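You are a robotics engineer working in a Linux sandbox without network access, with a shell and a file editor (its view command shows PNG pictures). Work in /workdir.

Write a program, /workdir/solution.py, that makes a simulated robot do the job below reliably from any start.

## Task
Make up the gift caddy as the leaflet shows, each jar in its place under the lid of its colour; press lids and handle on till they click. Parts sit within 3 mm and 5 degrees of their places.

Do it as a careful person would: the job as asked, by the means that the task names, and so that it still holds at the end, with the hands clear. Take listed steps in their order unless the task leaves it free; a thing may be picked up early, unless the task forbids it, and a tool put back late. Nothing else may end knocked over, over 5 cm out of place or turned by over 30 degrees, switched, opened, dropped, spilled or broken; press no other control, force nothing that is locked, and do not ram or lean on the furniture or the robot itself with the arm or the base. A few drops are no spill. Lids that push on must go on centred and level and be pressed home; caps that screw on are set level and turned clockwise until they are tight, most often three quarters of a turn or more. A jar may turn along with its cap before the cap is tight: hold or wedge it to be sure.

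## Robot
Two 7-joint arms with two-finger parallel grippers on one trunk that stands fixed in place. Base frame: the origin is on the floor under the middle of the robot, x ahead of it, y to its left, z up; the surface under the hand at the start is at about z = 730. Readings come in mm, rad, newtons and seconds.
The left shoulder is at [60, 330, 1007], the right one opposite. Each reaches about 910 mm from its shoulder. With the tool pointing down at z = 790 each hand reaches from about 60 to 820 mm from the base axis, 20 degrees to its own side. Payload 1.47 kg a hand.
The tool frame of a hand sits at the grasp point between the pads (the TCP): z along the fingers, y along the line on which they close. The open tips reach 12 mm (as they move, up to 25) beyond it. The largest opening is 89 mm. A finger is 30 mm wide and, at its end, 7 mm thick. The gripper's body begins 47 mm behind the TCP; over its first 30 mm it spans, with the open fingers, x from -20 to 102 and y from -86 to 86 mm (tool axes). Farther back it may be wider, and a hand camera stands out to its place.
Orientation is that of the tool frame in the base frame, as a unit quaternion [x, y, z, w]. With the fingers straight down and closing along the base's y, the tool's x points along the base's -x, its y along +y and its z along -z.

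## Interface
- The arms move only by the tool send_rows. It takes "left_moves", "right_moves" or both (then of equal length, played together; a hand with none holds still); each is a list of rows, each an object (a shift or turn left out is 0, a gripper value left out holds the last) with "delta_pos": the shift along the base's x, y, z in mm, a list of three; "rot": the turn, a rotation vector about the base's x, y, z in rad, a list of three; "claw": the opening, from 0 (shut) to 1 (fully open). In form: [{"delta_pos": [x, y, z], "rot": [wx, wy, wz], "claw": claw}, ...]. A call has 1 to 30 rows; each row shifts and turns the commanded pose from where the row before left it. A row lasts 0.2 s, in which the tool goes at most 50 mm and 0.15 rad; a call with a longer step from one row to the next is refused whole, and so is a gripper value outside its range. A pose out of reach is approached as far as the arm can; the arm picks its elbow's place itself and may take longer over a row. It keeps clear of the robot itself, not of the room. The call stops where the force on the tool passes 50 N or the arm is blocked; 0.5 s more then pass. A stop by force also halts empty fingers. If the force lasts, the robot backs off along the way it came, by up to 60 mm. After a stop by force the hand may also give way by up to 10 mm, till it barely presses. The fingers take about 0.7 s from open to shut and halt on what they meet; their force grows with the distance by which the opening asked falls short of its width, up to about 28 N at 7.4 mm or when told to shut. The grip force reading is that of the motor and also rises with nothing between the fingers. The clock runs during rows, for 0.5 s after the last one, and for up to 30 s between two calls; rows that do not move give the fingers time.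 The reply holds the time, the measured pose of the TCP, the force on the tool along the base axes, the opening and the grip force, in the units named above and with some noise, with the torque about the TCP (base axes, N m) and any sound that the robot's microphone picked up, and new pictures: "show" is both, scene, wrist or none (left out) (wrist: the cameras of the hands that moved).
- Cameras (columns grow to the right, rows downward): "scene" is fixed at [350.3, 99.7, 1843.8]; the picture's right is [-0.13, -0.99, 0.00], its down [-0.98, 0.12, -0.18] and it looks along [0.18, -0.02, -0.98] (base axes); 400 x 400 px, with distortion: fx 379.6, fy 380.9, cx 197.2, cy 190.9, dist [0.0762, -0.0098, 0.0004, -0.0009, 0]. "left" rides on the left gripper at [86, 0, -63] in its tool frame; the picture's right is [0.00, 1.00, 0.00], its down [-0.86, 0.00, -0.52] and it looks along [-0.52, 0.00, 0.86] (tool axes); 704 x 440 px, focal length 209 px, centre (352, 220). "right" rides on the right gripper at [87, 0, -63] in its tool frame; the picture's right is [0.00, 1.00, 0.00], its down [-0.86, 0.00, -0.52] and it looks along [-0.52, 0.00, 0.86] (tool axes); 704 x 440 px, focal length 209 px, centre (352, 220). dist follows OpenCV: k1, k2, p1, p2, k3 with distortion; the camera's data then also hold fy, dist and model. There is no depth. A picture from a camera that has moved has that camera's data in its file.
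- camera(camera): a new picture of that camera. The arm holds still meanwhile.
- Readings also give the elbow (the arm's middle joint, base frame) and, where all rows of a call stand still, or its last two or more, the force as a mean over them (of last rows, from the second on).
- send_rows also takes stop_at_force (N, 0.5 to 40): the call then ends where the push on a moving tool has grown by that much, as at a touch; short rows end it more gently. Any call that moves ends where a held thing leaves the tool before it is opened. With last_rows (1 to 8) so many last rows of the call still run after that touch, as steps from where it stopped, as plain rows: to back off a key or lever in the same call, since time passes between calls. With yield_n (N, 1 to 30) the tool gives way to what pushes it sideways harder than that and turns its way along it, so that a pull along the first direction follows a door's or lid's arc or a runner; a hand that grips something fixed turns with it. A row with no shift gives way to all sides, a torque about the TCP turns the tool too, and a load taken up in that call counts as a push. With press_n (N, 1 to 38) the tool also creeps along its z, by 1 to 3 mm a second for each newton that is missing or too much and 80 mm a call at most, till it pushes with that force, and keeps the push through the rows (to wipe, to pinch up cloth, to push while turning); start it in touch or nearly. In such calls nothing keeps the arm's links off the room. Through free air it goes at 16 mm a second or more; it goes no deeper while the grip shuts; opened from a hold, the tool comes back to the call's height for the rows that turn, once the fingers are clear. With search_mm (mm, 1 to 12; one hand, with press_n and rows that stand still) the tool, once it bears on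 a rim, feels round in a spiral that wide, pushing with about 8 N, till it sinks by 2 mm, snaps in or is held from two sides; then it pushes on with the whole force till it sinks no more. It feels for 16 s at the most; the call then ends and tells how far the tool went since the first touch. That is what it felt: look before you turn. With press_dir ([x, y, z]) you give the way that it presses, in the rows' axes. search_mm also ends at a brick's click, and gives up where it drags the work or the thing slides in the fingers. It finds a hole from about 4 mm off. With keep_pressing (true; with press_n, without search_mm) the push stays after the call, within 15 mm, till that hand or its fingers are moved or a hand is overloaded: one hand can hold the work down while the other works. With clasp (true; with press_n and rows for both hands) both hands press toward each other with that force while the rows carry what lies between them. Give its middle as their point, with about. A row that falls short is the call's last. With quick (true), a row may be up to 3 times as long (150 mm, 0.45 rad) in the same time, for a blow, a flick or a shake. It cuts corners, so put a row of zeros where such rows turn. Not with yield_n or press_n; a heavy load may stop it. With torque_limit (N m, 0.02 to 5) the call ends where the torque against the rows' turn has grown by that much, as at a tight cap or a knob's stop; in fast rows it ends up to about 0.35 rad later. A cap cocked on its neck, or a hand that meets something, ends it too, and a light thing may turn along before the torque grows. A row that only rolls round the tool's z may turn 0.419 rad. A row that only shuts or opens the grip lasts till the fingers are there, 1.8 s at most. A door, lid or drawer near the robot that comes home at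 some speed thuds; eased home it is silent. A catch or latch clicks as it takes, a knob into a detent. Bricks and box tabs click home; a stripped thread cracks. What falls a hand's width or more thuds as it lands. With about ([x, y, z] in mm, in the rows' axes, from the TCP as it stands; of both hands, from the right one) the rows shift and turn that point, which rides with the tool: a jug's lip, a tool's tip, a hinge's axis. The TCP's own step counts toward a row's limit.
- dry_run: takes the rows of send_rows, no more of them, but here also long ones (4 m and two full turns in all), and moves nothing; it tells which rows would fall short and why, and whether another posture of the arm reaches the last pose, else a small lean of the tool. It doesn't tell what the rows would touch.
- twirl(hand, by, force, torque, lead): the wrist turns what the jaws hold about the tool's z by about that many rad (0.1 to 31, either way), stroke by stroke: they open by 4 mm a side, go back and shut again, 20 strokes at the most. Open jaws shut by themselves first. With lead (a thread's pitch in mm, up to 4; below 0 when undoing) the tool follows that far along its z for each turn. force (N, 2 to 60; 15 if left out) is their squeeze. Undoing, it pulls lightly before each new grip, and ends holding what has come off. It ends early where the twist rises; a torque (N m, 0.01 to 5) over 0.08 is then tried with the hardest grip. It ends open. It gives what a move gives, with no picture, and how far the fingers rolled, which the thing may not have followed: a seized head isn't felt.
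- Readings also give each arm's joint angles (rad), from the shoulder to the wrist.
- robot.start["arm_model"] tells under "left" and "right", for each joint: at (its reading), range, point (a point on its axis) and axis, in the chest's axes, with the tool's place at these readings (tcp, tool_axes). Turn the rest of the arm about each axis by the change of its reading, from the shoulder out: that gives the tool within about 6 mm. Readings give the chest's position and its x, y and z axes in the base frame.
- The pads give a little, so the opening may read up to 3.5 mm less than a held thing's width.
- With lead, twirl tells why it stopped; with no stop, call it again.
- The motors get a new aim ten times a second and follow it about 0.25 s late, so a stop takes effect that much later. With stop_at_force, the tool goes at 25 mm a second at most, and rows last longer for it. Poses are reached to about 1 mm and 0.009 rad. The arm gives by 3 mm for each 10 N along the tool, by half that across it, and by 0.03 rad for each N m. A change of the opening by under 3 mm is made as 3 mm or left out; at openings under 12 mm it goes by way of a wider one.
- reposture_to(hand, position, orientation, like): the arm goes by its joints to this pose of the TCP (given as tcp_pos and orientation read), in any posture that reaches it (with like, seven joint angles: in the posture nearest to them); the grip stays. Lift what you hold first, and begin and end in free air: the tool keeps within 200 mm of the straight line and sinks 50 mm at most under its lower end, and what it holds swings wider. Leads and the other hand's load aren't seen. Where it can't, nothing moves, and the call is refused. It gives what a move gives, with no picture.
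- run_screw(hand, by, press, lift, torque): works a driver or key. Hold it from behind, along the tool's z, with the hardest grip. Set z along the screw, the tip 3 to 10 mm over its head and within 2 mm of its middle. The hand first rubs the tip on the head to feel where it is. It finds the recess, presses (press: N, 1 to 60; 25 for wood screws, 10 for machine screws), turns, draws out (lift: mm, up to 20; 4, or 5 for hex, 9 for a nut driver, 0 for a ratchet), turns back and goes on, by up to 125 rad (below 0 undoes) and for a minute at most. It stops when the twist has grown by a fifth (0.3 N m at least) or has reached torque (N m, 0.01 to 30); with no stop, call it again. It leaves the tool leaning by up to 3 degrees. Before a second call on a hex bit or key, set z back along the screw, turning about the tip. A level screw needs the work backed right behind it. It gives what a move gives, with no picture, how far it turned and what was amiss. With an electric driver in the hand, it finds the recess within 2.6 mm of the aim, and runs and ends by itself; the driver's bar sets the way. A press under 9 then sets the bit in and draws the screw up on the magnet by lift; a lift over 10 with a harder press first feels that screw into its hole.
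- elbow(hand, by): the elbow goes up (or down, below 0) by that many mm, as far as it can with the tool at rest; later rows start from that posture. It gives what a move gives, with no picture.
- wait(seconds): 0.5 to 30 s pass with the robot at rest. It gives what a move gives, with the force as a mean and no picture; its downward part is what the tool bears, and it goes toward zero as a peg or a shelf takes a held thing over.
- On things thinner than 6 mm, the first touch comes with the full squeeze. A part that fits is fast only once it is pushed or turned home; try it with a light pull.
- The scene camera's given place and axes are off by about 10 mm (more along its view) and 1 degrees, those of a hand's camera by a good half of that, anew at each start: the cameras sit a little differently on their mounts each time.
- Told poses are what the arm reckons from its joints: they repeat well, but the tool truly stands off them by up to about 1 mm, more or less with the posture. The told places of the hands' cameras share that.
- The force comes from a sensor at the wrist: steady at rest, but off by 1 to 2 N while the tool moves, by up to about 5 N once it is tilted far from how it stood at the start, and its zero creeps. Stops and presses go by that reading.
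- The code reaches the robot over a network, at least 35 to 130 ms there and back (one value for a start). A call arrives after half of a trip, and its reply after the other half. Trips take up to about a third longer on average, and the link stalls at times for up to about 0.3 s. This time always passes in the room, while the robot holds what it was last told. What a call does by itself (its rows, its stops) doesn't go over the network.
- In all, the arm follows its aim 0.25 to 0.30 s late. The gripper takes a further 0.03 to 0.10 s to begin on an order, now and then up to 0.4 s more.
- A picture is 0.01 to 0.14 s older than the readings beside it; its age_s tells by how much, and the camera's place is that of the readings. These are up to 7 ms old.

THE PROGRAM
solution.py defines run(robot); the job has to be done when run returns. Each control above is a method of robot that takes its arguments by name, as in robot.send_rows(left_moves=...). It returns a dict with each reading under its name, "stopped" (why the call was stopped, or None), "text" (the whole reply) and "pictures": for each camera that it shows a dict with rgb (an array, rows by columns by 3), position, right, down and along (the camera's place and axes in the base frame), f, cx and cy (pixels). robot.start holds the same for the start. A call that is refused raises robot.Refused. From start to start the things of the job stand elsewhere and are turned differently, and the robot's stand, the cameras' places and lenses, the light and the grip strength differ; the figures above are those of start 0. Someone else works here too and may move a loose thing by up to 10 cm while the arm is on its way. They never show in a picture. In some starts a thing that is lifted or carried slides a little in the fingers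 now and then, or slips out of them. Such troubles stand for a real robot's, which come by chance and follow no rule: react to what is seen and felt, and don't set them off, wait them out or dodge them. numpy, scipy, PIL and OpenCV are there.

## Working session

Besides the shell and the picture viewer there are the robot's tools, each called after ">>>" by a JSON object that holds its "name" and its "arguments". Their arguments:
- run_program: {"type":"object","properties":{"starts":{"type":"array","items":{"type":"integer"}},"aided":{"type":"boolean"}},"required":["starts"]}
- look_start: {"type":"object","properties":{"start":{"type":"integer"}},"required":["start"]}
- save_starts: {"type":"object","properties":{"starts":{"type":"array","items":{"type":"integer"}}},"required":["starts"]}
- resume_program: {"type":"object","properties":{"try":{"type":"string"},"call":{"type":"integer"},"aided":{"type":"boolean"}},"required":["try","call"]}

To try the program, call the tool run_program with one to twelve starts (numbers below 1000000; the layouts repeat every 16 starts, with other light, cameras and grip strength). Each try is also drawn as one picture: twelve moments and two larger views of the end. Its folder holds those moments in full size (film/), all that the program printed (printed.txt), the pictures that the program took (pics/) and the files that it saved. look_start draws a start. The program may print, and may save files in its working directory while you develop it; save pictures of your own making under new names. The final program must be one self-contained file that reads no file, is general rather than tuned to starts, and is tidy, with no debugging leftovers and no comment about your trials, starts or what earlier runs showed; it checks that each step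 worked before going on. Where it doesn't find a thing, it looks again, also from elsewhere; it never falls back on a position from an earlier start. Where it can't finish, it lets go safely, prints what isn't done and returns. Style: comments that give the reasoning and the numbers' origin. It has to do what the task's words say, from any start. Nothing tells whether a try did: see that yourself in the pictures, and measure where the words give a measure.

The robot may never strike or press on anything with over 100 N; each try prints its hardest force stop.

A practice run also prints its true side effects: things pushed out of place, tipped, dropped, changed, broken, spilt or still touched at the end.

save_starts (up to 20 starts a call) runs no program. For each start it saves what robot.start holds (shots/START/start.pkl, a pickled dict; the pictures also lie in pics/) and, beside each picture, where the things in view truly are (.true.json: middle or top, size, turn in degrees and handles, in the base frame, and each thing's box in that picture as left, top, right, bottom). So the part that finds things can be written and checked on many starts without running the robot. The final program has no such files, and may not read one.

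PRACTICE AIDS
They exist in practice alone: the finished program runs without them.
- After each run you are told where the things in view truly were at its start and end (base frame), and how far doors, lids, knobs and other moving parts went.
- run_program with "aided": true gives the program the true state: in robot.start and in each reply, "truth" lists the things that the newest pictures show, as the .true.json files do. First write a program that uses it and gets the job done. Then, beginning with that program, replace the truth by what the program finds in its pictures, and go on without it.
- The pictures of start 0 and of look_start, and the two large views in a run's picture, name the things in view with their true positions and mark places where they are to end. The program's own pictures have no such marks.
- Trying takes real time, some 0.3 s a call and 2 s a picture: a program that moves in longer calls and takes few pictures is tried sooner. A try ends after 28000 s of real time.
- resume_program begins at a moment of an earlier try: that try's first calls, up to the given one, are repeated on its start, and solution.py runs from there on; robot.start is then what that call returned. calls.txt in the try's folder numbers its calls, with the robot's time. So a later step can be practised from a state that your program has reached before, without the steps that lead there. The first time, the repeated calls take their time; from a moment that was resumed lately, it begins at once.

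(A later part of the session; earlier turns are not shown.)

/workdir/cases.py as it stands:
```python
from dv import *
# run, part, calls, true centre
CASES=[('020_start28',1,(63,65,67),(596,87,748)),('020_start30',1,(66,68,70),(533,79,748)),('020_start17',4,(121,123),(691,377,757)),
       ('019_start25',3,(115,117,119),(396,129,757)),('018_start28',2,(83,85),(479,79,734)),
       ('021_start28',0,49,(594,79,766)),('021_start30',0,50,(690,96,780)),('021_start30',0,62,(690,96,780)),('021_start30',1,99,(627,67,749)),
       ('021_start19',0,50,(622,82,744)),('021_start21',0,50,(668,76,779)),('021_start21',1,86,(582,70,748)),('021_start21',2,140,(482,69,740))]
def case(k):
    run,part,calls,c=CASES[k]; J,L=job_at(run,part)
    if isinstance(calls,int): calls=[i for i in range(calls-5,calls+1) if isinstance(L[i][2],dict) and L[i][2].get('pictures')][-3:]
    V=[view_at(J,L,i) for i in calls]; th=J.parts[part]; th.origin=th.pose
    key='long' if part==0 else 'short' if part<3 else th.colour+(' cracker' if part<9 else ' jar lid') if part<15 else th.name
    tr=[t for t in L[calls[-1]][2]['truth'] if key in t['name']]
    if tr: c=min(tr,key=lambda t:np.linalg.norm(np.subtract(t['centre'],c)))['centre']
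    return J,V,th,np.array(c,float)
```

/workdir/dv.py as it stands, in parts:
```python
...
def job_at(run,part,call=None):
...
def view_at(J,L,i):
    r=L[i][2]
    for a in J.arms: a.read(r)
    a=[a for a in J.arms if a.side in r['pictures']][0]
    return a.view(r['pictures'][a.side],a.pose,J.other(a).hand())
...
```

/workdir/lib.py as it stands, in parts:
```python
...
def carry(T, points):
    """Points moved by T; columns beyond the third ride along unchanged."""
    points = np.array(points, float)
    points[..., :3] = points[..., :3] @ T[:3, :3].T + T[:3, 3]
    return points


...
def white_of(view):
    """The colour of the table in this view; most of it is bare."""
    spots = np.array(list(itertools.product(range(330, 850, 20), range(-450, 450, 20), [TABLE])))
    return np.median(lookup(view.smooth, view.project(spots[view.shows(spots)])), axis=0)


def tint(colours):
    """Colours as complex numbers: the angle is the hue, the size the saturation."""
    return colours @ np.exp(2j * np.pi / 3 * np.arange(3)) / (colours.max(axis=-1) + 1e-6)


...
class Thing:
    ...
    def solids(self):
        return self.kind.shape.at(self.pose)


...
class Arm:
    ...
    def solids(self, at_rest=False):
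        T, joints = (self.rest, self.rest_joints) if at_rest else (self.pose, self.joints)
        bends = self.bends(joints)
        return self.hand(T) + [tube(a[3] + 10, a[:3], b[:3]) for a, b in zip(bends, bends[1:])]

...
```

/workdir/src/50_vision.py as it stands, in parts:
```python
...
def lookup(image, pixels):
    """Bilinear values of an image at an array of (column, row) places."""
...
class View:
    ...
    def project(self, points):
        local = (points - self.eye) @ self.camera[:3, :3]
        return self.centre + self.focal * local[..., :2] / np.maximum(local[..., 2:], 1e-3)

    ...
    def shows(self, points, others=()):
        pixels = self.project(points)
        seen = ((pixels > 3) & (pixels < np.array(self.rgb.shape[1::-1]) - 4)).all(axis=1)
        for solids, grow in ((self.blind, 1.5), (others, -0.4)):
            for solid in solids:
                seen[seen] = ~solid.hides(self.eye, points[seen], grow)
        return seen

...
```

View /workdir/v/a.png

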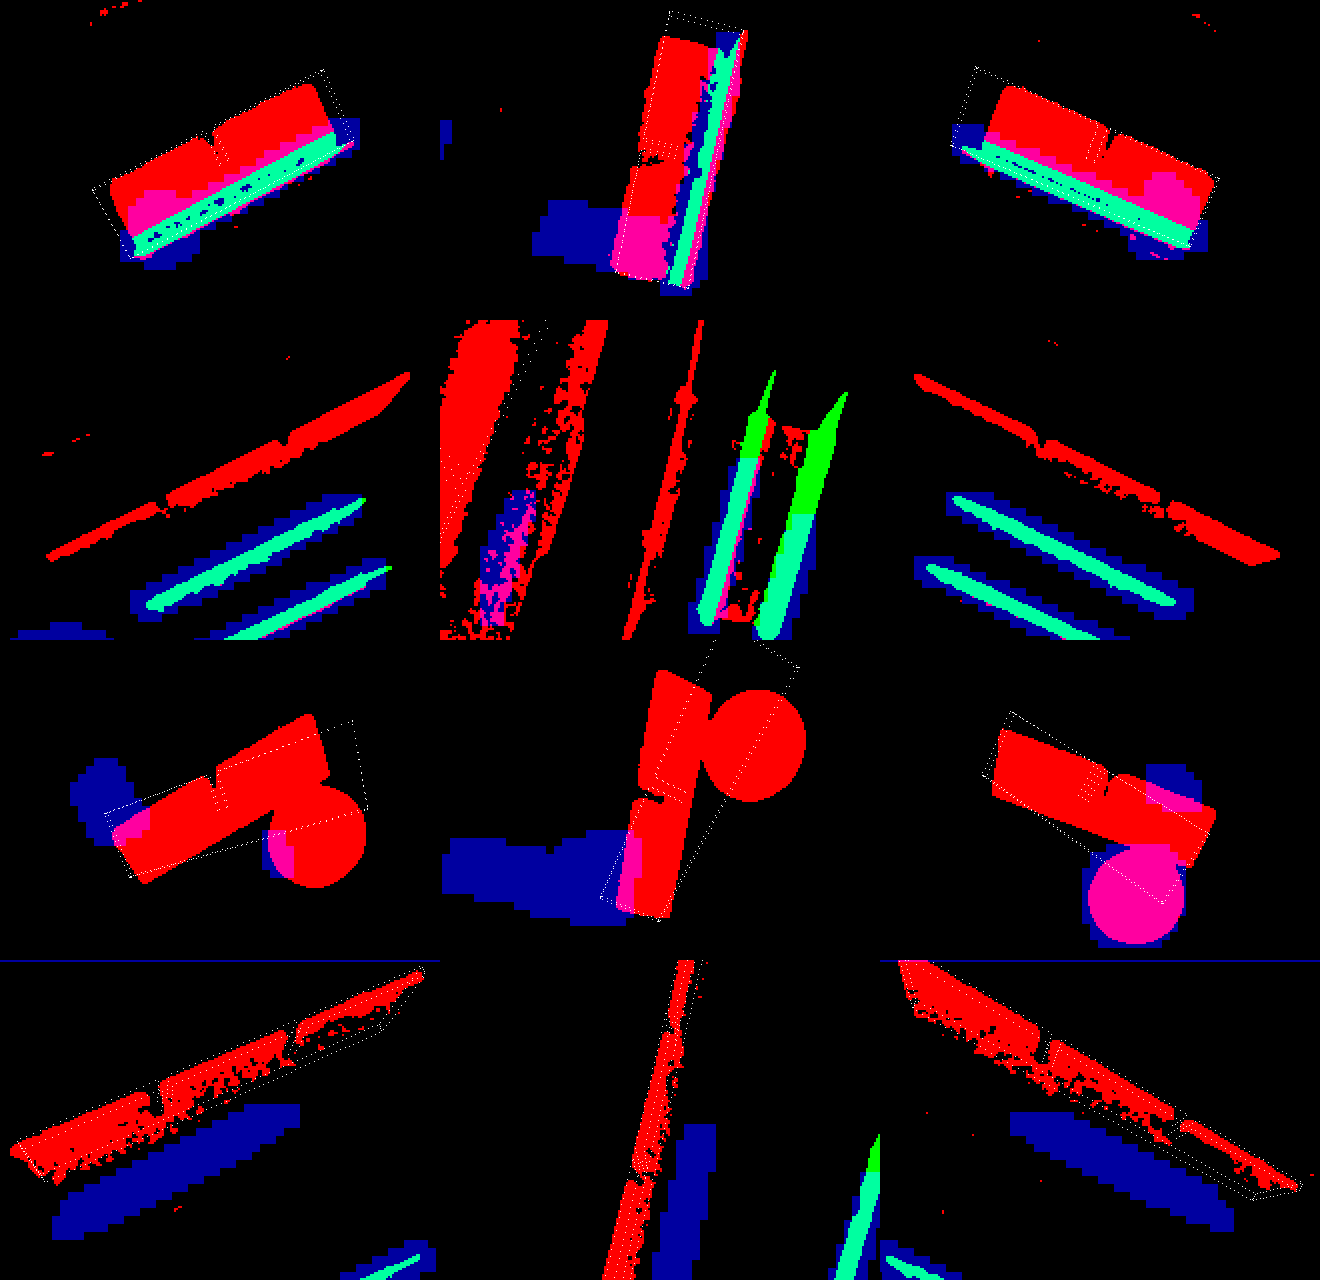

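```bash
cd /workdir && cat > t_tmp.py <<'E'
from cases import *
np.set_printoptions(precision=2)
for run in ('021_start28','021_start21'):
  J,L=job_at(run,0); S=J.solids(); W={}
  P=carry(J.caddy.pose,np.array([(x,y,6.3) for x in range(-50,51,10) for y in range(-90,91,10)]))
  D=carry(J.dividers[2].pose,np.array([(x,s*2.3,z) for x in range(-60,61,10) for z in (20,27,34) for s in(1,-1)]))
  for i in range(3,51):
    r=L[i][2]
    if isinstance(r,dict) and r.get('pictures') and 'left' in r['pictures']:
        v=view_at(J,L,i); w=white_of(v); out=[]
        for Q in (P,D):
            ok=v.shows(Q,S); c=lookup(v.smooth,v.project(Q[ok])) if ok.sum()>8 else np.zeros((1,3))
            out+=[np.median(np.degrees(np.angle(tint(c/w)))).round(),np.median(np.degrees(np.angle(tint(c)))).round(),np.median(c,0).round()]
        print(i,w.round(),w/w[1],*out)
E
python t_tmp.py
```

```text
5 [173. 155. 134.] [1.12 1.   0.87] 25.0 24.0 [144.  95.  63.] 35.0 31.0 [104.  75.  43.]
7 [164. 143. 121.] [1.15 1.   0.85] 24.0 24.0 [151. 104.  74.] 0.0 0.0 [0. 0. 0.]
9 [165. 140. 120.] [1.18 1.   0.86] 27.0 24.0 [153. 103.  68.] 38.0 31.0 [85. 57. 31.]
11 [151. 124. 103.] [1.21 1.   0.83] 30.0 24.0 [142.  90.  53.] 47.0 32.0 [142. 110.  76.]
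13 [153. 133. 111.] [1.15 1.   0.84] 26.0 24.0 [136.  88.  55.] 36.0 31.0 [96. 69. 41.]
15 [189. 168. 147.] [1.13 1.   0.87] 27.0 24.0 [146.  92.  54.] 37.0 32.0 [128. 101.  69.]
17 [173. 151. 131.] [1.15 1.   0.87] 24.0 23.0 [133.  88.  60.] 36.0 31.0 [84. 58. 32.]
36 [179. 159. 131.] [1.13 1.   0.83] 26.0 25.0 [139.  87.  48.] 34.0 30.0 [80. 54. 28.]
45 [162. 143. 122.] [1.13 1.   0.86] 26.0 24.0 [137.  85.  50.] 37.0 32.0 [133. 103.  69.]
47 [148. 118.  99.] [1.26 1.   0.85] 32.0 24.0 [135.  88.  54.] 44.0 31.0 [81. 55. 31.]
49 [174. 154. 133.] [1.13 1.   0.86] 26.0 24.0 [140.  88.  54.] 37.0 32.0 [143. 111.  75.]
5 [171. 150. 129.] [1.14 1.   0.86] 26.0 24.0 [144.  97.  64.] 36.0 31.0 [94. 64. 31.]
7 [174. 151. 127.] [1.15 1.   0.84] 23.0 23.0 [158. 108.  76.] 0.0 0.0 [0. 0. 0.]
9 [176. 153. 128.] [1.15 1.   0.84] 24.0 24.0 [163. 111.  75.] 35.0 30.0 [89. 61. 31.]
11 [161. 139. 112.] [1.16 1.   0.81] 25.0 24.0 [149.  96.  58.] 36.0 32.0 [155. 119.  80.]
13 [158. 139. 117.] [1.13 1.   0.84] 25.0 24.0 [134.  86.  54.] 34.0 31.0 [88. 60. 29.]
15 [185. 164. 141.] [1.13 1.   0.86] 26.0 24.0 [147.  93.  56.] 36.0 31.0 [104.  79.  50.]
17 [166. 145. 124.] [1.15 1.   0.86] 25.0 23.0 [138.  93.  60.] 36.0 31.0 [77. 52. 26.]
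37 [141. 104.  64.] [1.36 1.   0.61] 24.0 25.0 [139.  85.  44.] 41.0 31.0 [68. 46. 22.]
46 [175. 154. 131.] [1.13 1.   0.85] 27.0 25.0 [134.  87.  52.] 35.0 30.0 [90. 61. 33.]
48 [157. 136. 113.] [1.16 1.   0.83] 26.0 24.0 [141.  91.  58.] 35.0 30.0 [83. 56. 28.]
50 [163. 143. 122.] [1.14 1.   0.85] 27.0 25.0 [129.  81.  49.] 35.0 31.0 [90. 61. 32.]
```

```bash
cd /workdir && ls && wc -l src/* && cat build.py && cat src/10_geometry.py src/30_solids.py src/35_kit.py
```

```text
ba.py
build.py
cal.pkl
cal0.pkl
cases.py
common.py
dev_log.py
dv.py
ed.py
ev.py
exp.py
kin.py
lib.py
logs.py
mkworlds.py
mkworlds2.py
old
ortho.py
pics
runs
shots
show.py
solution.py
src
start0
survey_tmp.py
sv.py
t_bias.py
t_cal.py
t_col.py
t_fing.py
t_inhand.py
t_loc.py
t_map.py
t_plan.py
t_search.py
t_shape.py
t_shape2.py
t_show.py
t_slide.py
t_slips.py
t_tmp.py
t_tmp2.py
t_track.py
t_up.py
tmp
tr.py
v
x_cfg.py
x_drop.py
    94 src/10_geometry.py
    81 src/20_kinematics.py
   153 src/30_solids.py
    85 src/35_kit.py
    55 src/40_hand.py
   147 src/50_vision.py
    71 src/55_calibration.py
    63 src/60_search.py
   171 src/62_reading.py
   108 src/65_things.py
   140 src/70_arm.py
   216 src/75_table.py
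   126 src/80_planning.py
   541 src/90_job.py
  2051 total
"""build.py [dev] [resume=RUN:PART] [extra.py ...] | final"""
import glob,sys,base64,zlib,pickle,ast
s=''.join(open(f).read() for f in sorted(glob.glob('src/*.py')))
open('lib.py','w').write(s+open('dev_log.py').read())
args=sys.argv[1:]
if 'final' in args:
    lines=s.split('\n'); kill=set()
    for node in ast.walk(ast.parse(s)):
        if isinstance(node,ast.Expr) and isinstance(node.value,ast.Call) and getattr(node.value.func,'id','')=='dbg':
            kill|=set(range(node.lineno-1,node.end_lineno))
    s='\n'.join(l for i,l in enumerate(lines) if i not in kill); assert 'dbg' not in s; compile(s,'s','exec')
    open('solution.py','w').write(s)
elif args:
    s+=open('dev_log.py').read()
    for a in args:
        if a.startswith('resume='):
            run,k=a[7:].split(':'); d=sorted(glob.glob(f'runs/{run}*'))[-1]; b=open(f'{d}/state_{int(k):02d}.pkl','rb').read()
            s+=f"RESUME = {base64.b64encode(zlib.compress(b))!r}\n"; print(d,'call',pickle.loads(b)['n'])
        elif a.endswith('.py'): s+=open(a).read()
    open('solution.py','w').write(s)
import contextlib
import dataclasses
import functools
import itertools

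import cv2
import numpy as np
from scipy import fft
from scipy.optimize import least_squares, linear_sum_assignment
from scipy.spatial.transform import Rotation

X, Y, UP = np.eye(3)
inverse = np.linalg.inv


# ---------------------------------------------------------------- poses (4 x 4, mm and degrees)

def pose(place=(0, 0, 0), axes=np.eye(3)):
    T = np.eye(4)
    T[:3, :3], T[:3, 3] = axes, place
    return T


def spin(axis, degrees):
    return Rotation.from_rotvec(np.radians(degrees) * np.asarray(axis, float)).as_matrix()


def standing(x, y, z, yaw=0.0):
    return pose((x, y, z), spin(UP, yaw))


def shifted(T, by):
    return pose(T[:3, 3] + by, T[:3, :3])


def raised(T, by):
    return shifted(T, by * UP)


def backed(T, by):
    """A tool's pose drawn back between its pads: straight up if they stand upright, and the more
    along the fingers the flatter they lie."""
    up = UP - T[2, 1] * T[:3, 1]
    return shifted(T, by * unit(up - (1 - np.linalg.norm(up)) * T[:3, 2]))


def swung(axis, degrees, pivot):
    """A turn about an axis through the pivot."""
    R = spin(axis, degrees)
    return pose(pivot - R @ pivot, R)


def carry(T, points):
    """Points moved by T; columns beyond the third ride along unchanged."""
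    points = np.array(points, float)
    points[..., :3] = points[..., :3] @ T[:3, :3].T + T[:3, 3]
    return points


def turn_between(A, B):
    """The rotation vector (base axes, rad) that takes A's axes to B's."""
    return Rotation.from_matrix(B[:3, :3] @ A[:3, :3].T).as_rotvec()


def between(A, B, share):
    turn = Rotation.from_rotvec(share * turn_between(A, B)).as_matrix()
    return pose(A[:3, 3] + share * (B[:3, 3] - A[:3, 3]), turn @ A[:3, :3])


def steps_between(A, B, length):
    """How many steps lead from A to B if each goes at most that many mm, or 3 mrad for each mm."""
    return int(max(np.linalg.norm(B[:3, 3] - A[:3, 3]), np.linalg.norm(turn_between(A, B)) / 0.003) / length) + 1


def yaw_of(T):
    return np.degrees(np.arctan2(T[1, 0], T[0, 0]))


def tilt_of(T):
    """By how many degrees the z axis is off the upright."""
    return np.degrees(np.arccos(np.clip(T[2, 2], -1, 1)))


def wrapped(degrees):
    return (degrees + 180) % 360 - 180


def unit(v):
    return v / (np.linalg.norm(v, axis=-1, keepdims=True) + 1e-12)


def tool_axes(yaw, tilt, roll=0):
    """Fingers down with the camera toward yaw; tilt leans the tips that way, roll sideways."""
    return spin(UP, yaw) @ spin(Y, -tilt) @ spin(X, 180 + roll)


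# ---------------------------------------------------------------- solids and shapes

class Solid:
    """A box, or a cylinder along its own z, given by its pose and half sizes."""

    def __init__(self, T, half, is_round=False):
        self.T, self.half, self.is_round = T, np.array(half, float), is_round
        self.reach = np.linalg.norm(half)

    def placed(self, T):
        return Solid(T @ self.T, self.half, self.is_round)

    def distance(self, points):
        """How far each point lies outside (below 0: inside)."""
        p = np.abs((points - self.T[:3, 3]) @ self.T[:3, :3])
        if self.is_round:
            over = np.c_[np.hypot(p[:, 0], p[:, 1]), p[:, 2]] - self.half[1:]
        else:
            over = p - self.half
        return np.linalg.norm(np.maximum(over, 0), axis=1) + np.minimum(over.max(axis=1), 0)

    def entry(self, eye, points, grow=0.0):
        """After what share of the way from the eye to each point the solid, grown by some mm, is
        met; 1 if it isn't."""
        half = self.half + grow
        start = (eye - self.T[:3, 3]) @ self.T[:3, :3]
        way = (points - eye) @ self.T[:3, :3] + 1e-9
        a, b = (-half - start) / way, (half - start) / way
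        enter, leave = np.minimum(a, b), np.maximum(a, b)
        if self.is_round:
            speed = (way[:, :2] ** 2).sum(axis=1)
            nearest = -(way[:, :2] @ start[:2]) / speed
            inside = nearest ** 2 - (start[:2] @ start[:2] - half[0] ** 2) / speed
            chord = np.where(inside > 0, np.sqrt(np.abs(inside)), -1.0)
            enter[:, 0], leave[:, 0] = nearest - chord, nearest + chord
        enter = enter.max(axis=1).clip(0, 1)
        return np.where(enter < leave.min(axis=1), enter, 1)

    def hides(self, eye, points, grow=0.0):
        return self.entry(eye, points, grow) < 1

    def stretched(self, points):
        """Points of the cube from -1 to 1, taken to their places on the solid."""
        if self.is_round:
            points = np.c_[unit(points[:, :2]) * np.abs(points[:, :2]).max(axis=1, keepdims=True), points[:, 2]]
        return carry(self.T, points * self.half)

    def skin(self, spacing):
        """Points all over the surface, its edges included."""
        grid = np.array(list(itertools.product(*[np.linspace(-1, 1, int(2 * h / spacing) + 2) for h in self.half])))
        return self.stretched(grid[np.abs(grid).max(axis=1) == 1])

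    def coat(self, spacing, axes=(0, 1, 2)):
        """The faces across the given axes, in patches: rows of a patch's middle and of the way
        that it faces, which is as long as its area."""
        rows = []
        for axis, sign in itertools.product(axes, (1, -1)):
            counts = np.where(np.arange(3) == axis, 1, np.ceil(2 * self.half / spacing)).astype(int)
            cells = (2 * np.array(list(np.ndindex(*counts))) + 1) / counts - 1
            cells[:, axis] = sign
            facing = unit(cells * ((1, 1, 0) if self.is_round and axis < 2 else np.arange(3) == axis))
            area = np.prod(2 * self.half / counts) / (2 * self.half[axis]) * (np.pi / 4 if self.is_round else 1)
            rows.append(np.c_[self.stretched(cells), area * facing @ self.T[:3, :3].T])
        return np.vstack(rows)


def clearance(skin, solids, enough=30.0):
    """The least gap, up to `enough`, between solids and a body given as rows of point and radius."""
    points, radii = skin[:, :3], skin[:, 3]
    middle = points.mean(axis=0)
    extent = (np.linalg.norm(points - middle, axis=1) + radii).max() + enough
    near = [solid for solid in solids if np.linalg.norm(solid.T[:3, 3] - middle) < extent + solid.reach]
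    return min([(solid.distance(points) - radii).min() for solid in near] + [enough])


def box(x, y, z):
    """A box by its (low, high) along each axis."""
    bounds = np.array([x, y, z], float)
    return Solid(pose(bounds.mean(axis=1)), np.abs(bounds[:, 1] - bounds[:, 0]) / 2)


def cylinder(radius, low, high):
    return tube(radius, (0, 0, low), (0, 0, high))


def tube(radius, a, b):
    """A cylinder from point a to point b."""
    way = np.subtract(b, a, dtype=float)
    axes = Rotation.align_vectors([way], [UP])[0].as_matrix()
    return Solid(pose(a + way / 2, axes), (radius, radius, np.linalg.norm(way) / 2), True)


def ring(count):
    """Cosines and sines of angles spread evenly round a circle."""
    angles = np.linspace(0, 2 * np.pi, count, endpoint=False)
    return np.c_[np.cos(angles), np.sin(angles)]


# An edge is a table with a row every few mm: a point, the direction of the edge there, and a
# radius. With a radius the row stands for the outline of a rod round that line, which lies
# elsewhere for each viewpoint; the radius's sign tells the side.

def line(*corners, spacing=3.0):
    rows = []
    for a, b in zip(np.array(corners[:-1], float), np.array(corners[1:], float)):
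        count = max(1, int(np.linalg.norm(b - a) / spacing))
        rows += [np.r_[a + (b - a) * (i + 0.5) / count, unit(b - a), 0] for i in range(count)]
    return np.array(rows)


def rectangle(x, y, z, spacing=3.0):
    return line(*[(x[i], y[j], z) for i, j in ((0, 0), (1, 0), (1, 1), (0, 1), (0, 0))], spacing=spacing)


def circle(radius, z, x=0.0, y=0.0, spacing=3.0):
    count = int(2 * np.pi * radius / spacing)
    return np.array([(x + radius * c, y + radius * s, z, -s, c, 0, 0) for c, s in ring(count)])


def rod(radius, *corners):
    axis = line(*corners)[:, :6]
    return np.vstack([np.c_[axis, np.full(len(axis), side * radius)] for side in (1, -1)])


class Shape:
    """What a kind of thing fills (solids), which edges it shows, and what of it can't be seen
    through (all of it, unless told), in its own frame."""

    def __init__(self, solids, edges, opaque=None):
        self.solids, self.edges, self.opaque = solids, np.vstack(edges), opaque or solids

    def skin(self):
        """Rows of a point on its surface and a radius of 0."""
        return np.pad(np.vstack([solid.skin(12) for solid in self.solids]), ((0, 0), (0, 1)))

    def __add__(self, other):
        return Shape(self.solids + other.solids, [self.edges, other.edges])

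    def moved(self, T):
        edges = np.c_[carry(T, self.edges[:, :3]), self.edges[:, 3:6] @ T[:3, :3].T, self.edges[:, 6]]
        return Shape(self.at(T), [edges], [solid.placed(T) for solid in self.opaque])

    def at(self, T):
        return [solid.placed(T) for solid in self.solids]

    def resting(self, axes, height=0):
        """The pose with these axes in which its middle is over the origin, its lowest point at that height."""
        points = self.skin[:, :3] @ axes.T
        low, high = points.min(axis=0), points.max(axis=0)
        return pose((*-(low + high)[:2] / 2, height - low[2]), axes)


# ---------------------------------------------------------------- the kit
# Each thing's frame has its origin in the middle of its underside, z up. Flat parts and the handle
# run along their x. The caddy's x points away from its card pocket. Sizes are measured on the parts.

TABLE = 730.0
STAND_FLOOR = 4.0       # dividers, card and handle wait in stands, this far above the table


def plate(length, thick, height, notches=(), from_top=True, printed=()):
    """A flat part on edge; each notch is 5 mm wide and reaches half way through its height."""
    a, b = length / 2, thick / 2
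    ends = [-a] + [x + side * 2.5 for x in notches for side in (-1, 1)] + [a]
    cut, whole = (height, 0) if from_top else (0, height)
    edges = [line((x, -b, z), (x, b, z), spacing=1) for x in (-a, a) for z in (0, height)]
    for y in (-b, b):
        edges += [line((-a, y, cut), (-a, y, whole), (a, y, whole), (a, y, cut))]
        edges += [line((x0, y, cut), (x1, y, cut)) for x0, x1 in zip(ends[::2], ends[1::2])]
        edges += [line((x, y, cut), (x, y, height / 2)) for x in ends[1:-1]]
    return Shape([box((-a, a), (-b, b), (0, height))], edges + list(printed))


def block(x, y, z):
    """A box with all its edges."""
    posts = [line((i, j, z[0]), (i, j, z[1])) for i in x for j in y]
    return Shape([box(x, y, z)], posts + [rectangle(x, y, level) for level in z])


LONG_DIVIDER = plate(210, 4, 40, (-36, 36))
SHORT_DIVIDER = plate(138, 4, 40, (0,), from_top=False)
RACK = Shape([box((-65, 65), (-55, 55), (-STAND_FLOOR, 0))]
             + [box((s * 40, s * 62), (-52, 52), (0, 14)) for s in (1, -1)], [rectangle((-65, 65), (-55, 55), -2)])
RACK_SLOTS = (LONG_DIVIDER, pose((0, 40, 0))), (SHORT_DIVIDER, pose()), (SHORT_DIVIDER, pose((0, -40, 0)))
CARD = plate(70, 3, 68)                         # printed on its -y face
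CARD_STAND = block((-30, 30), (-12, 12), (-STAND_FLOOR, 14.5))

FLOOR, RIM = 6.0, 46.0                          # heights of the caddy's floor and of its walls
SOCKET_Y, SOCKET_TOP = 123.0, 40.0
POCKET_FLOOR, POCKET_TOP = 4.0, 20.0
CADDY = Shape(
    [box((-76, 76), (-112, 112), (0, FLOOR))]
    + [box((s * 70, s * 76), (-112, 112), (0, RIM)) for s in (1, -1)]
    + [box((-76, 76), (s * 106, s * 112), (0, RIM)) for s in (1, -1)]
    + [box((-11, 11), (s * 112, s * 134), (0, SOCKET_TOP)) for s in (1, -1)]
    + [box((-84, -81), (-40, 40), (0, POCKET_TOP))],
    [rectangle((-76, 76), (-112, 112), RIM), rectangle((-70, 70), (-106, 106), RIM),
     rectangle((-76, 76), (-112, 112), 0, spacing=6)]
    + [line((x, y, 0), (x, y, RIM)) for x in (-76, 76) for y in (-112, 112)]
    + [line((-11, s * 112, SOCKET_TOP), (-11, s * 134, SOCKET_TOP), (11, s * 134, SOCKET_TOP),
            (11, s * 112, SOCKET_TOP)) for s in (1, -1)]
    + [circle(5.8, SOCKET_TOP, y=s * SOCKET_Y) for s in (1, -1)])

JAR_RADIUS, JAR_HEIGHT = 27.2, 70.0
BAND = (31.0, 56.5)                             # the coloured label round the clear jar
LYING_JAR = Shape([cylinder(JAR_RADIUS, 0, 58), cylinder(24.3, 58, JAR_HEIGHT)],
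                  [circle(JAR_RADIUS, z) for z in BAND] + [rod(JAR_RADIUS, (0, 0, BAND[0]), (0, 0, BAND[1]))],
                  [cylinder(JAR_RADIUS, BAND[0], BAND[1] - 0.5)])
# Its clear rim shows only from above.
JAR = Shape(LYING_JAR.solids, [LYING_JAR.edges, circle(24.3, JAR_HEIGHT, spacing=2)], LYING_JAR.opaque)

# A lid is 58 by 14 mm; its edges are rounded, so its outline lies a little inside that.
LID_HEIGHT = 14.0
LID = Shape([cylinder(28.2, 0, 13)], [circle(28.8, 12.8, spacing=2), circle(28.3, 0)])

BAR = 135.5                                     # height of the handle's grip


def bow(bend=34.5, wire=4.8):
    """The handle's two bent rods, each from a foot up and over to the grip."""
    arc = [(SOCKET_Y - bend + bend * np.cos(a), 0, BAR - bend + bend * np.sin(a)) for a in np.linspace(0, np.pi / 2, 5)]
    half = np.array([(SOCKET_Y, 0, 0), *arc, (43, 0, BAR)])
    sides = half, half * (-1, 1, 1)
    solids = [tube(wire, a, b) for side in sides for a, b in zip(side, side[1:])]
    edges = [rod(wire, *side) for side in sides] + [circle(wire, 0, x=side[0, 0], spacing=1.5) for side in sides]
    return Shape(solids, edges)


HANDLE = bow() + block((-43, 43), (-7.7, 7.7), (BAR - 7.7, BAR + 7.7))
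HANDLE_STAND = Shape(
    [box((-140, 140), (-15, 15), (-STAND_FLOOR, 0))] + [tube(12, (x, 0, 0), (x, 0, 35.5)) for x in (-123, 123)],
    [rectangle((-140, 140), (-15, 15), -2)] + [circle(11.8, 35.5, x=x) for x in (-123, 123)])

# The leaflet's board stands in its frame's x-z plane and leans back with it.
LEAFLET = Shape([box((-213, 213), (-3, 8), (0, 480))], [line((-210, 0, 300), (-210, 0, 4), (210, 0, 4), (210, 0, 300))])
```

```bash
cd /workdir && cat src/40_hand.py src/50_vision.py src/55_calibration.py src/60_search.py
```

```text
# ---------------------------------------------------------------- the hand (tool frame)

WIDE_OPEN = 88.8
PAD_WIDTH = 30.0


def tip_length(opening):
    """How far the tips reach beyond the TCP: they swing on 55 mm links, from 12 mm to 25 mm."""
    return np.sqrt(55 ** 2 - (opening / 2 - 8.9) ** 2) - 29.8


def fingers(opening):
    """Each finger as boxes: its 7 mm end, its shank, and the links that flare out behind it."""
    tip, inner = tip_length(opening), opening / 2
    steps = ((0, 12, 7), (12, 42, 14), (42, 60, 30), (60, 85, 45))   # from, to behind the tip; thickness
    return [box((-15, 15), (side * inner, side * (inner + thick)), (tip - back, tip - front))
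            for side in (1, -1) for front, back, thick in steps]


HAND_BODY = [
    box((-26, 32), (-55, 55), (-90, -44)),       # housing, front part
    box((-38, 40), (-48, 48), (-190, -90)),      # housing, back part and flange
    box((-58, -33), (-19, 19), (-121, -81)),     # cable box
]
HAND_CAMERA = box((40, 114), (-46, 46), (-102, -60))
CAMERA_AT = np.array([86.0, 0, -64])


@functools.cache
def hand_skin(opening):
    """Rows of a point on the hand and the radius that it stands for: the finger ends are known
    closely, the rest only to some 4 mm."""
    parts = fingers(opening)
    fine, coarse = parts[:2] + parts[4:6], parts[2:4] + parts[6:] + HAND_BODY + [HAND_CAMERA]
    return np.vstack([np.c_[points, np.full(len(points), radius)]
                      for solids, spacing, radius in ((fine, 8, 0), (coarse, 16, 4))
                      for points in (solid.skin(spacing) for solid in solids)])


def pinch(x, level, yaw, tilt, width):
    """The tool's pose, in a thing's frame, for taking it from above at x. The fingers' lowest
    corner is at the given level, and the more they lean, the nearer that corner they touch."""
    axes, slant = tool_axes(yaw, tilt), np.sin(np.radians(tilt))
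    aside = np.clip(18 * slant, -7, 7)
    return pose((x, 0, level + PAD_WIDTH / 2 * abs(slant) - aside * slant) - axes @ (-aside, 0, tip_length(width)), axes)

# The outline of the open fingers' ends as the hand's own camera sees it. Their edges are rounded,
# so it lies a little inside the boxes above.
FINGER_OUTLINE = Shape([], [edge for s in (1, -1) for edge in (
    line((-11, s * 45.8, 12.2), (11, s * 45.8, 12.2), spacing=1),
    line((-15, s * 44.85, 7), (-15, s * 44.85, -20), spacing=1),
    line((15, s * 47.5, 10.2), (15, s * 50, 10.2), spacing=0.3),
    line((15, s * 52.1, 8), (15, s * 52.1, 2), spacing=0.5))])


# ---------------------------------------------------------------- pictures and edge fitting

def lookup(image, pixels):
    """Bilinear values of an image at an array of (column, row) places."""
    flat = pixels.reshape(-1, 2).astype(np.float32)
    # remap takes a table with fewer than 32767 rows and columns.
    table = np.resize(flat, (len(flat) // 512 + 1, 512, 2))
    values = cv2.remap(image, table, None, cv2.INTER_LINEAR, borderMode=cv2.BORDER_REPLICATE)
    return values.reshape(-1, *image.shape[2:])[:len(flat)].reshape(*pixels.shape[:-1], *image.shape[2:])


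class View:
    """A hand camera's picture, the camera's pose, and the parts of the hand that stand in it."""

    def __init__(self, picture, camera, blind=()):
        self.rgb, self.camera, self.blind = picture["rgb"], camera, list(blind)
        self.focal = picture["f"]
        # The told centre counts from the picture's corner, array indices from the first pixel's middle.
        self.centre = np.array([picture["cx"], picture["cy"]]) - 0.5
        self.smooth = cv2.GaussianBlur(self.rgb.astype(np.float32), (0, 0), 0.6)

    @property
    def eye(self):
        return self.camera[:3, 3]

    def project(self, points):
        local = (points - self.eye) @ self.camera[:3, :3]
        return self.centre + self.focal * local[..., :2] / np.maximum(local[..., 2:], 1e-3)

    def rays(self, pixels):
        """Unit rays through pixels, in the camera's own axes."""
        return unit(np.c_[(pixels - self.centre) / self.focal, np.ones(len(pixels))])

    def shows(self, points, others=()):
        pixels = self.project(points)
        seen = ((pixels > 3) & (pixels < np.array(self.rgb.shape[1::-1]) - 4)).all(axis=1)
        for solids, grow in ((self.blind, 1.5), (others, -0.4)):
            for solid in solids:
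                seen[seen] = ~solid.hides(self.eye, points[seen], grow)
        return seen

    def depths(self, solids):
        """How far each pixel sees until it meets one of the solids; 2 m at the most."""
        rows, columns = self.rgb.shape[:2]
        ends = carry(self.camera, 2000 * self.rays(np.mgrid[2:rows:4, 2:columns:4][::-1].reshape(2, -1).T))
        depths = 2000 * np.min([solid.entry(self.eye, ends, 1.5) for solid in solids], axis=0).astype(np.float32)
        return cv2.resize(cv2.erode(depths.reshape(rows // 4, -1), None), (columns, rows), interpolation=cv2.INTER_NEAREST)

    def clear(self):
        """1 at each pixel that the hand leaves free; 0 at the others and round the border."""
        return np.pad(self.depths(self.blind)[1:-1, 1:-1] == 2000, 1).astype(np.float32)

    def outline(self, edges, T):
        """Where the rows of an edge table lie for this view (base frame), and their directions."""
        points, ways, radii = carry(T, edges[:, :3]), edges[:, 3:6] @ T[:3, :3].T, edges[:, 6:]
        across = np.cross(ways, points - self.eye)
        sight = 1 - (radii / np.linalg.norm(across, axis=1, keepdims=True)) ** 2
        # A rod that is seen end-on has no outline along it; such rows get no direction.
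        return points + radii * unit(across) / np.sqrt(np.maximum(sight, 0.1)), ways * (sight > 0.1)


def nudge(freedom, amounts):
    """A small change of pose along the named freedoms (mm, degrees)."""
    change = dict.fromkeys(("x", "y", "z", "roll", "pitch", "yaw"), 0.0)
    change.update(zip(freedom, amounts))
    values = np.array(list(change.values()))
    return pose(values[:3], Rotation.from_rotvec(np.radians(values[3:])).as_matrix())


PROFILE_STEP = 0.5      # pixels
FAINT_EDGE = 0.035      # change of colour per pixel, as a share of the brightness, that counts half


def edge_profiles(shape, T, views, freedom, others, width):
    """For each visible edge point: how strong an edge the picture shows at each offset across
    it, and how many pixels it moves that way per unit of each freedom."""
    offsets = np.arange(-width, width + 0.1, PROFILE_STEP)
    solids = [solid.placed(T) for solid in shape.opaque] + list(others)
    strengths, slopes = [np.zeros((0, len(offsets) - 2))], [np.zeros((0, len(freedom)))]
    for view in views:
        points, ways = view.outline(shape.edges, T)
        along = view.project(points + ways) - view.project(points)
        # An edge seen nearly end-on covers too few pixels to count.
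        seen = view.shows(points, solids) & (np.linalg.norm(along, axis=1) > 0.2)
        if not seen.any():
            continue
        pixels, along = view.project(points[seen]), unit(along[seen])
        normals = along[:, ::-1] * (1, -1)
        across = pixels[:, None] + offsets[:, None] * normals[:, None]
        colours = sum(lookup(view.smooth, across + step * along[:, None]) for step in (-1, 0, 1)) / 3
        change = np.linalg.norm(colours[:, 2:] - colours[:, :-2], axis=2) / (2 * PROFILE_STEP)
        strengths.append(change / (np.linalg.norm(colours, axis=2).mean(axis=1, keepdims=True) + 60))
        moved = [view.project(view.outline(shape.edges[seen], T @ nudge(freedom, step))[0])
                 for step in 0.1 * np.eye(len(freedom))]
        slopes.append(np.array([((m - pixels) * normals).sum(axis=1) / 0.1 for m in moved]).T)
    return np.vstack(strengths), np.vstack(slopes)


def best_on_grid(strengths, slopes, spans):
    """The change of pose, each freedom within its span, that lays the most points on edges."""
    pace = np.sqrt((slopes ** 2).mean(axis=0)) + 1e-6
    # Steps of about 0.8 pixels, but no more than some 10000 trials in all.
    most = int(10000 ** (1 / len(spans))) // 2
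    counts = np.clip(np.ceil(spans * pace / 0.8), 1, most).astype(int)
    trials = np.array(list(itertools.product(*[np.linspace(-s, s, 2 * n + 1) for s, n in zip(spans, counts)])))
    thin = slice(None, None, len(slopes) // 500 + 1)
    scores = strengths[thin] / (strengths[thin] + FAINT_EDGE)
    columns = np.rint(trials @ slopes[thin].T / PROFILE_STEP).astype(int) + scores.shape[1] // 2
    total = scores[np.arange(len(scores)), np.clip(columns, 0, scores.shape[1] - 1)].mean(axis=1)
    # Of two equally good poses take the one nearer the guess.
    return trials[np.argmax(total - 0.01 * ((trials / spans) ** 2).sum(axis=1))]


def nearest_peaks(strengths):
    """Offset (pixels) and trust (0 to 1) of the edge that lies nearest the middle of each profile."""
    left, mid, right = strengths[:, :-2], strengths[:, 1:-1], strengths[:, 2:]
    offsets = (np.arange(mid.shape[1]) - mid.shape[1] // 2) * PROFILE_STEP
    trust = (mid >= left) * (mid > right) * mid ** 2 / (mid ** 2 + FAINT_EDGE ** 2)
    pick = np.arange(len(mid)), np.argmax(trust / (1 + offsets ** 2), axis=1)
    summit = (right - left) / (2 * (2 * mid - left - right) + 1e-9) * PROFILE_STEP
    return np.where(trust[pick] > 0, offsets[pick[1]] + summit[pick], 0), trust[pick]


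def fit(shape, T, views, spans, others=()):
    """Lays a shape's edges on the pictures' edges. spans tells, by freedom in the shape's own
    frame, how far the pose may be off. Gives the pose and its support: the share of the edges
    in view that the pictures bear out, 0 if too little is in view."""
    freedom, spans = list(spans), np.array(list(spans.values()), float)
    strengths, slopes = edge_profiles(shape, T, views, freedom, others, 2)
    if len(slopes) < 12:
        return T, 0.0
    width = min(40, int(np.percentile(np.abs(slopes) @ spans, 90)) + 2)
    amounts = best_on_grid(*edge_profiles(shape, T, views, freedom, others, width), spans)
    for tolerance in (1.0, 0.7, 0.5, 0.5):
        strengths, slopes = edge_profiles(shape, T @ nudge(freedom, amounts), views, freedom, others, 3)
        if len(slopes) < 12:
            return T, 0.0
        offsets, trust = nearest_peaks(strengths)
        weights = trust / (1 + (offsets / tolerance) ** 2) ** 2
        # A freedom that the pictures hardly show stays near the guess.
        hold = 4 / spans ** 2
        normal = slopes.T @ (slopes * weights[:, None]) + np.diag(hold)
        amounts = amounts + np.linalg.solve(normal, slopes.T @ (weights * offsets) - hold * amounts)
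    return T @ nudge(freedom, amounts), float(np.mean(trust * (np.abs(offsets) < 0.8)))


# ---------------------------------------------------------------- finding the camera's true mount

def matched_rays(views):
    """Features that two views share: both views' numbers and the ray in each (camera axes)."""
    sift = cv2.SIFT_create(contrastThreshold=0.02, enable_precise_upscale=True)
    found = []
    for view in views:
        keys, codes = sift.detectAndCompute(cv2.cvtColor(view.rgb, cv2.COLOR_RGB2GRAY), None)
        pixels = np.array([key.pt for key in keys])
        found.append((pixels, np.sqrt(codes / codes.sum(axis=1, keepdims=True))))
    rows = []
    for i, j in itertools.combinations(range(len(views)), 2):
        pairs = cv2.BFMatcher().knnMatch(found[i][1], found[j][1], k=2)
        clear = [(a.queryIdx, a.trainIdx) for a, b in pairs if a.distance < 0.75 * b.distance]
        first, second = np.array(clear, int).reshape(-1, 2).T
        u, v = found[i][0][first], found[j][0][second]
        # What stays at its place in the picture is part of the hand.
        rows.append(np.c_[np.tile((i, j), (len(u), 1)), views[i].rays(u), views[j].rays(v)][
            np.linalg.norm(u - v, axis=1) > 4])
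    return np.vstack(rows)


def crossings(cameras, matches):
    """Where each match's two rays pass each other, and the angle (rad) by which they miss."""
    A, B = cameras[matches[:, 0].astype(int)], cameras[matches[:, 1].astype(int)]
    a = np.einsum("nij,nj->ni", A[:, :3, :3], matches[:, 2:5])
    b = np.einsum("nij,nj->ni", B[:, :3, :3], matches[:, 5:8])
    base, normal = B[:, :3, 3] - A[:, :3, 3], np.cross(a, b)
    square = (normal ** 2).sum(axis=1) + 1e-12
    s, t = ((np.cross(base, ray) * normal).sum(axis=1) / square for ray in (b, a))
    miss = (unit(normal) * base).sum(axis=1) / np.hypot(s, t)
    return A[:, :3, 3] + s[:, None] * a, np.where((s > 60) & (t > 60), miss, 1.0)


def calibrate(pictures, tools, mount):
    """The camera's pose in the tool frame, from pictures taken at the given tool poses with the
    fingers wide open, starting from the told mount. Also gives points of the room, triangulated.

    The room's features, seen from several sides, fix how the camera is turned but only roughly
    where it sits; the fingers, whose size is known, then fix the place to a few tenths of a mm."""
    views = [View(picture, tool @ mount) for picture, tool in zip(pictures, tools)]
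    matches = matched_rays(views)
    points, miss = crossings(np.array([view.camera for view in views]), matches)
    matches = matches[(np.abs(miss) < 0.06) & (np.abs(points[:, 2] - TABLE - 150) < 220)]
    # Of all pictures' median only the hand is left sharp.
    median = dict(pictures[0], rgb=np.median([picture["rgb"] for picture in pictures], axis=0))

    def poses(x):
        changes = x.reshape(-1, 6)
        turns = Rotation.from_rotvec(np.radians(changes[:, 3:])).as_matrix()
        own, *slack = [pose(change[:3], turn) for change, turn in zip(changes, turns)]
        return mount @ own, np.array([tool @ play @ mount @ own for tool, play in zip(tools, slack)])

    def misfit(x, softness, spread):
        pixels = crossings(poses(x)[1], matches)[1] * views[0].focal / softness
        return np.r_[np.sign(pixels) * np.sqrt(np.log1p(pixels ** 2)) * softness / 0.3, x / spread]

    # Each told tool pose may be off by some 0.5 mm and 0.1 degrees of its own.
    play = np.tile([0.5] * 3 + [0.1] * 3, len(tools))
    x = np.zeros(6 + len(play))
    for softness, place_spread, span in ((8, 15, 0), (3, 15, 0), (1, 15, 7), (0.5, 0.1, 2), (0.5, 0.1, 1)):
        spread = np.r_[[place_spread] * 3, [1.0] * 3, play]
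        x = least_squares(misfit, x, args=(softness, spread), x_scale=spread, max_nfev=12).x
        if span:
            mount, x[:6] = poses(x)[0], 0
            off = fit(FINGER_OUTLINE, pose(), [View(median, mount)], dict(x=span, y=span, z=span))[0]
            mount = shifted(mount, -off[:3, 3])
    points, miss = crossings(poses(x)[1], matches)
    return mount, points[np.abs(miss) * views[0].focal < 0.7]


# ---------------------------------------------------------------- searching the table

class Plan:
    """A part of the table as if seen from straight above. Each view is laid onto a level plane;
    only the edges that truly lie at that plane's height fall on each other in all of them."""

    CELL = 2.0

    def __init__(self, views, low, high):
        self.views, self.corner = views, np.array(low, float)
        self.size = tuple(int(n) for n in (np.array(high) - low) / self.CELL)
        self.places = np.dstack(np.meshgrid(*[np.arange(n) for n in self.size])) * self.CELL + self.corner
        self.edges = functools.cache(self.edges)

    def laid(self, view, z):
        """The view's colours on the plane, and how sharply it sees each cell (0: not at all)."""
        lens = np.array([[view.focal, 0, view.centre[0]], [0, view.focal, view.centre[1]], [0, 0, 1]])
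        cells = np.array([[self.CELL, 0, self.corner[0]], [0, self.CELL, self.corner[1]], [0, 0, z], [0, 0, 1]])
        warp = lens @ inverse(view.camera)[:3] @ cells
        colours, clear = (cv2.warpPerspective(image, warp, self.size, flags=cv2.INTER_LINEAR | cv2.WARP_INVERSE_MAP)
                          for image in (view.smooth, view.clear))
        height, aside = view.eye[2] - z, self.places - view.eye[:2]
        ahead = aside @ view.camera[:2, 2] > height * view.camera[2, 2]
        # The solid angle under which the camera sees a cell, scaled to 1 for 300 mm straight below.
        angle = 300 ** 2 * max(height, 0) / ((aside ** 2).sum(axis=2) + height ** 2) ** 1.5
        return colours, (clear * ahead * angle).astype(np.float32)

    def edges(self, z):
        """For each cell a complex number: its size tells how clear an edge lies there at this
        height, its angle is twice the edge's direction, so that dark and light sides count alike."""
        total, weights = 0, 0.05
        for view in self.views:
            colours, weight = self.laid(view, z)
            dx, dy = (cv2.Sobel(colours, -1, *order, scale=1 / 8) for order in ((1, 0), (0, 1)))
            doubled = ((dy - 1j * dx) ** 2).sum(axis=2)
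            strength = np.sqrt(np.abs(doubled)) / (np.linalg.norm(colours, axis=2) + 60)
            total = total + weight * doubled / (np.abs(doubled) + 1e-6) * strength / (strength + FAINT_EDGE)
            weights = weights + weight
        return total / weights

    def places_for(self, shape, base, levels, yaws, count):
        """The likeliest poses of a shape that stands at height base, judged by its level edges at
        the given heights above that; each height counts alike."""
        rows = [shape.edges[(np.abs(shape.edges[:, 2] - level) < 1) & (np.abs(shape.edges[:, 5]) < 0.7)] for level in levels]
        padded = [fft.next_fast_len(n + 80) for n in self.size[::-1]]
        fields = [fft.fft2(self.edges(base + level), padded) for level in levels]
        scores = []
        for yaw in yaws:
            spectrum = 0
            for field, edges in zip(fields, rows):
                ways = (edges[:, 3] + 1j * edges[:, 4]) * np.exp(1j * np.radians(yaw))
                points = (edges[:, 0] + 1j * edges[:, 1]) * np.exp(1j * np.radians(yaw)) + 1j * ways * edges[:, 6]
                stencil = np.zeros(padded, np.complex64)
                cells = [np.rint(part / self.CELL).astype(int) for part in (points.imag, points.real)]
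                np.add.at(stencil, tuple(cells), ways ** 2 / len(edges) / len(levels))
                spectrum = spectrum + field * np.conj(fft.fft2(stencil))
            scores.append(fft.ifft2(spectrum).real[:self.size[1], :self.size[0]].astype(np.float32))
        best, turn = np.max(scores, axis=0), np.argmax(scores, axis=0)
        peaks = np.argwhere((best == cv2.dilate(best, np.ones((13, 13)))) & (best > 0.03))
        peaks = sorted(map(tuple, peaks), key=lambda cell: -best[cell])[:count]
        return [standing(*self.places[cell], base, yaws[turn[cell]]) for cell in peaks]
```

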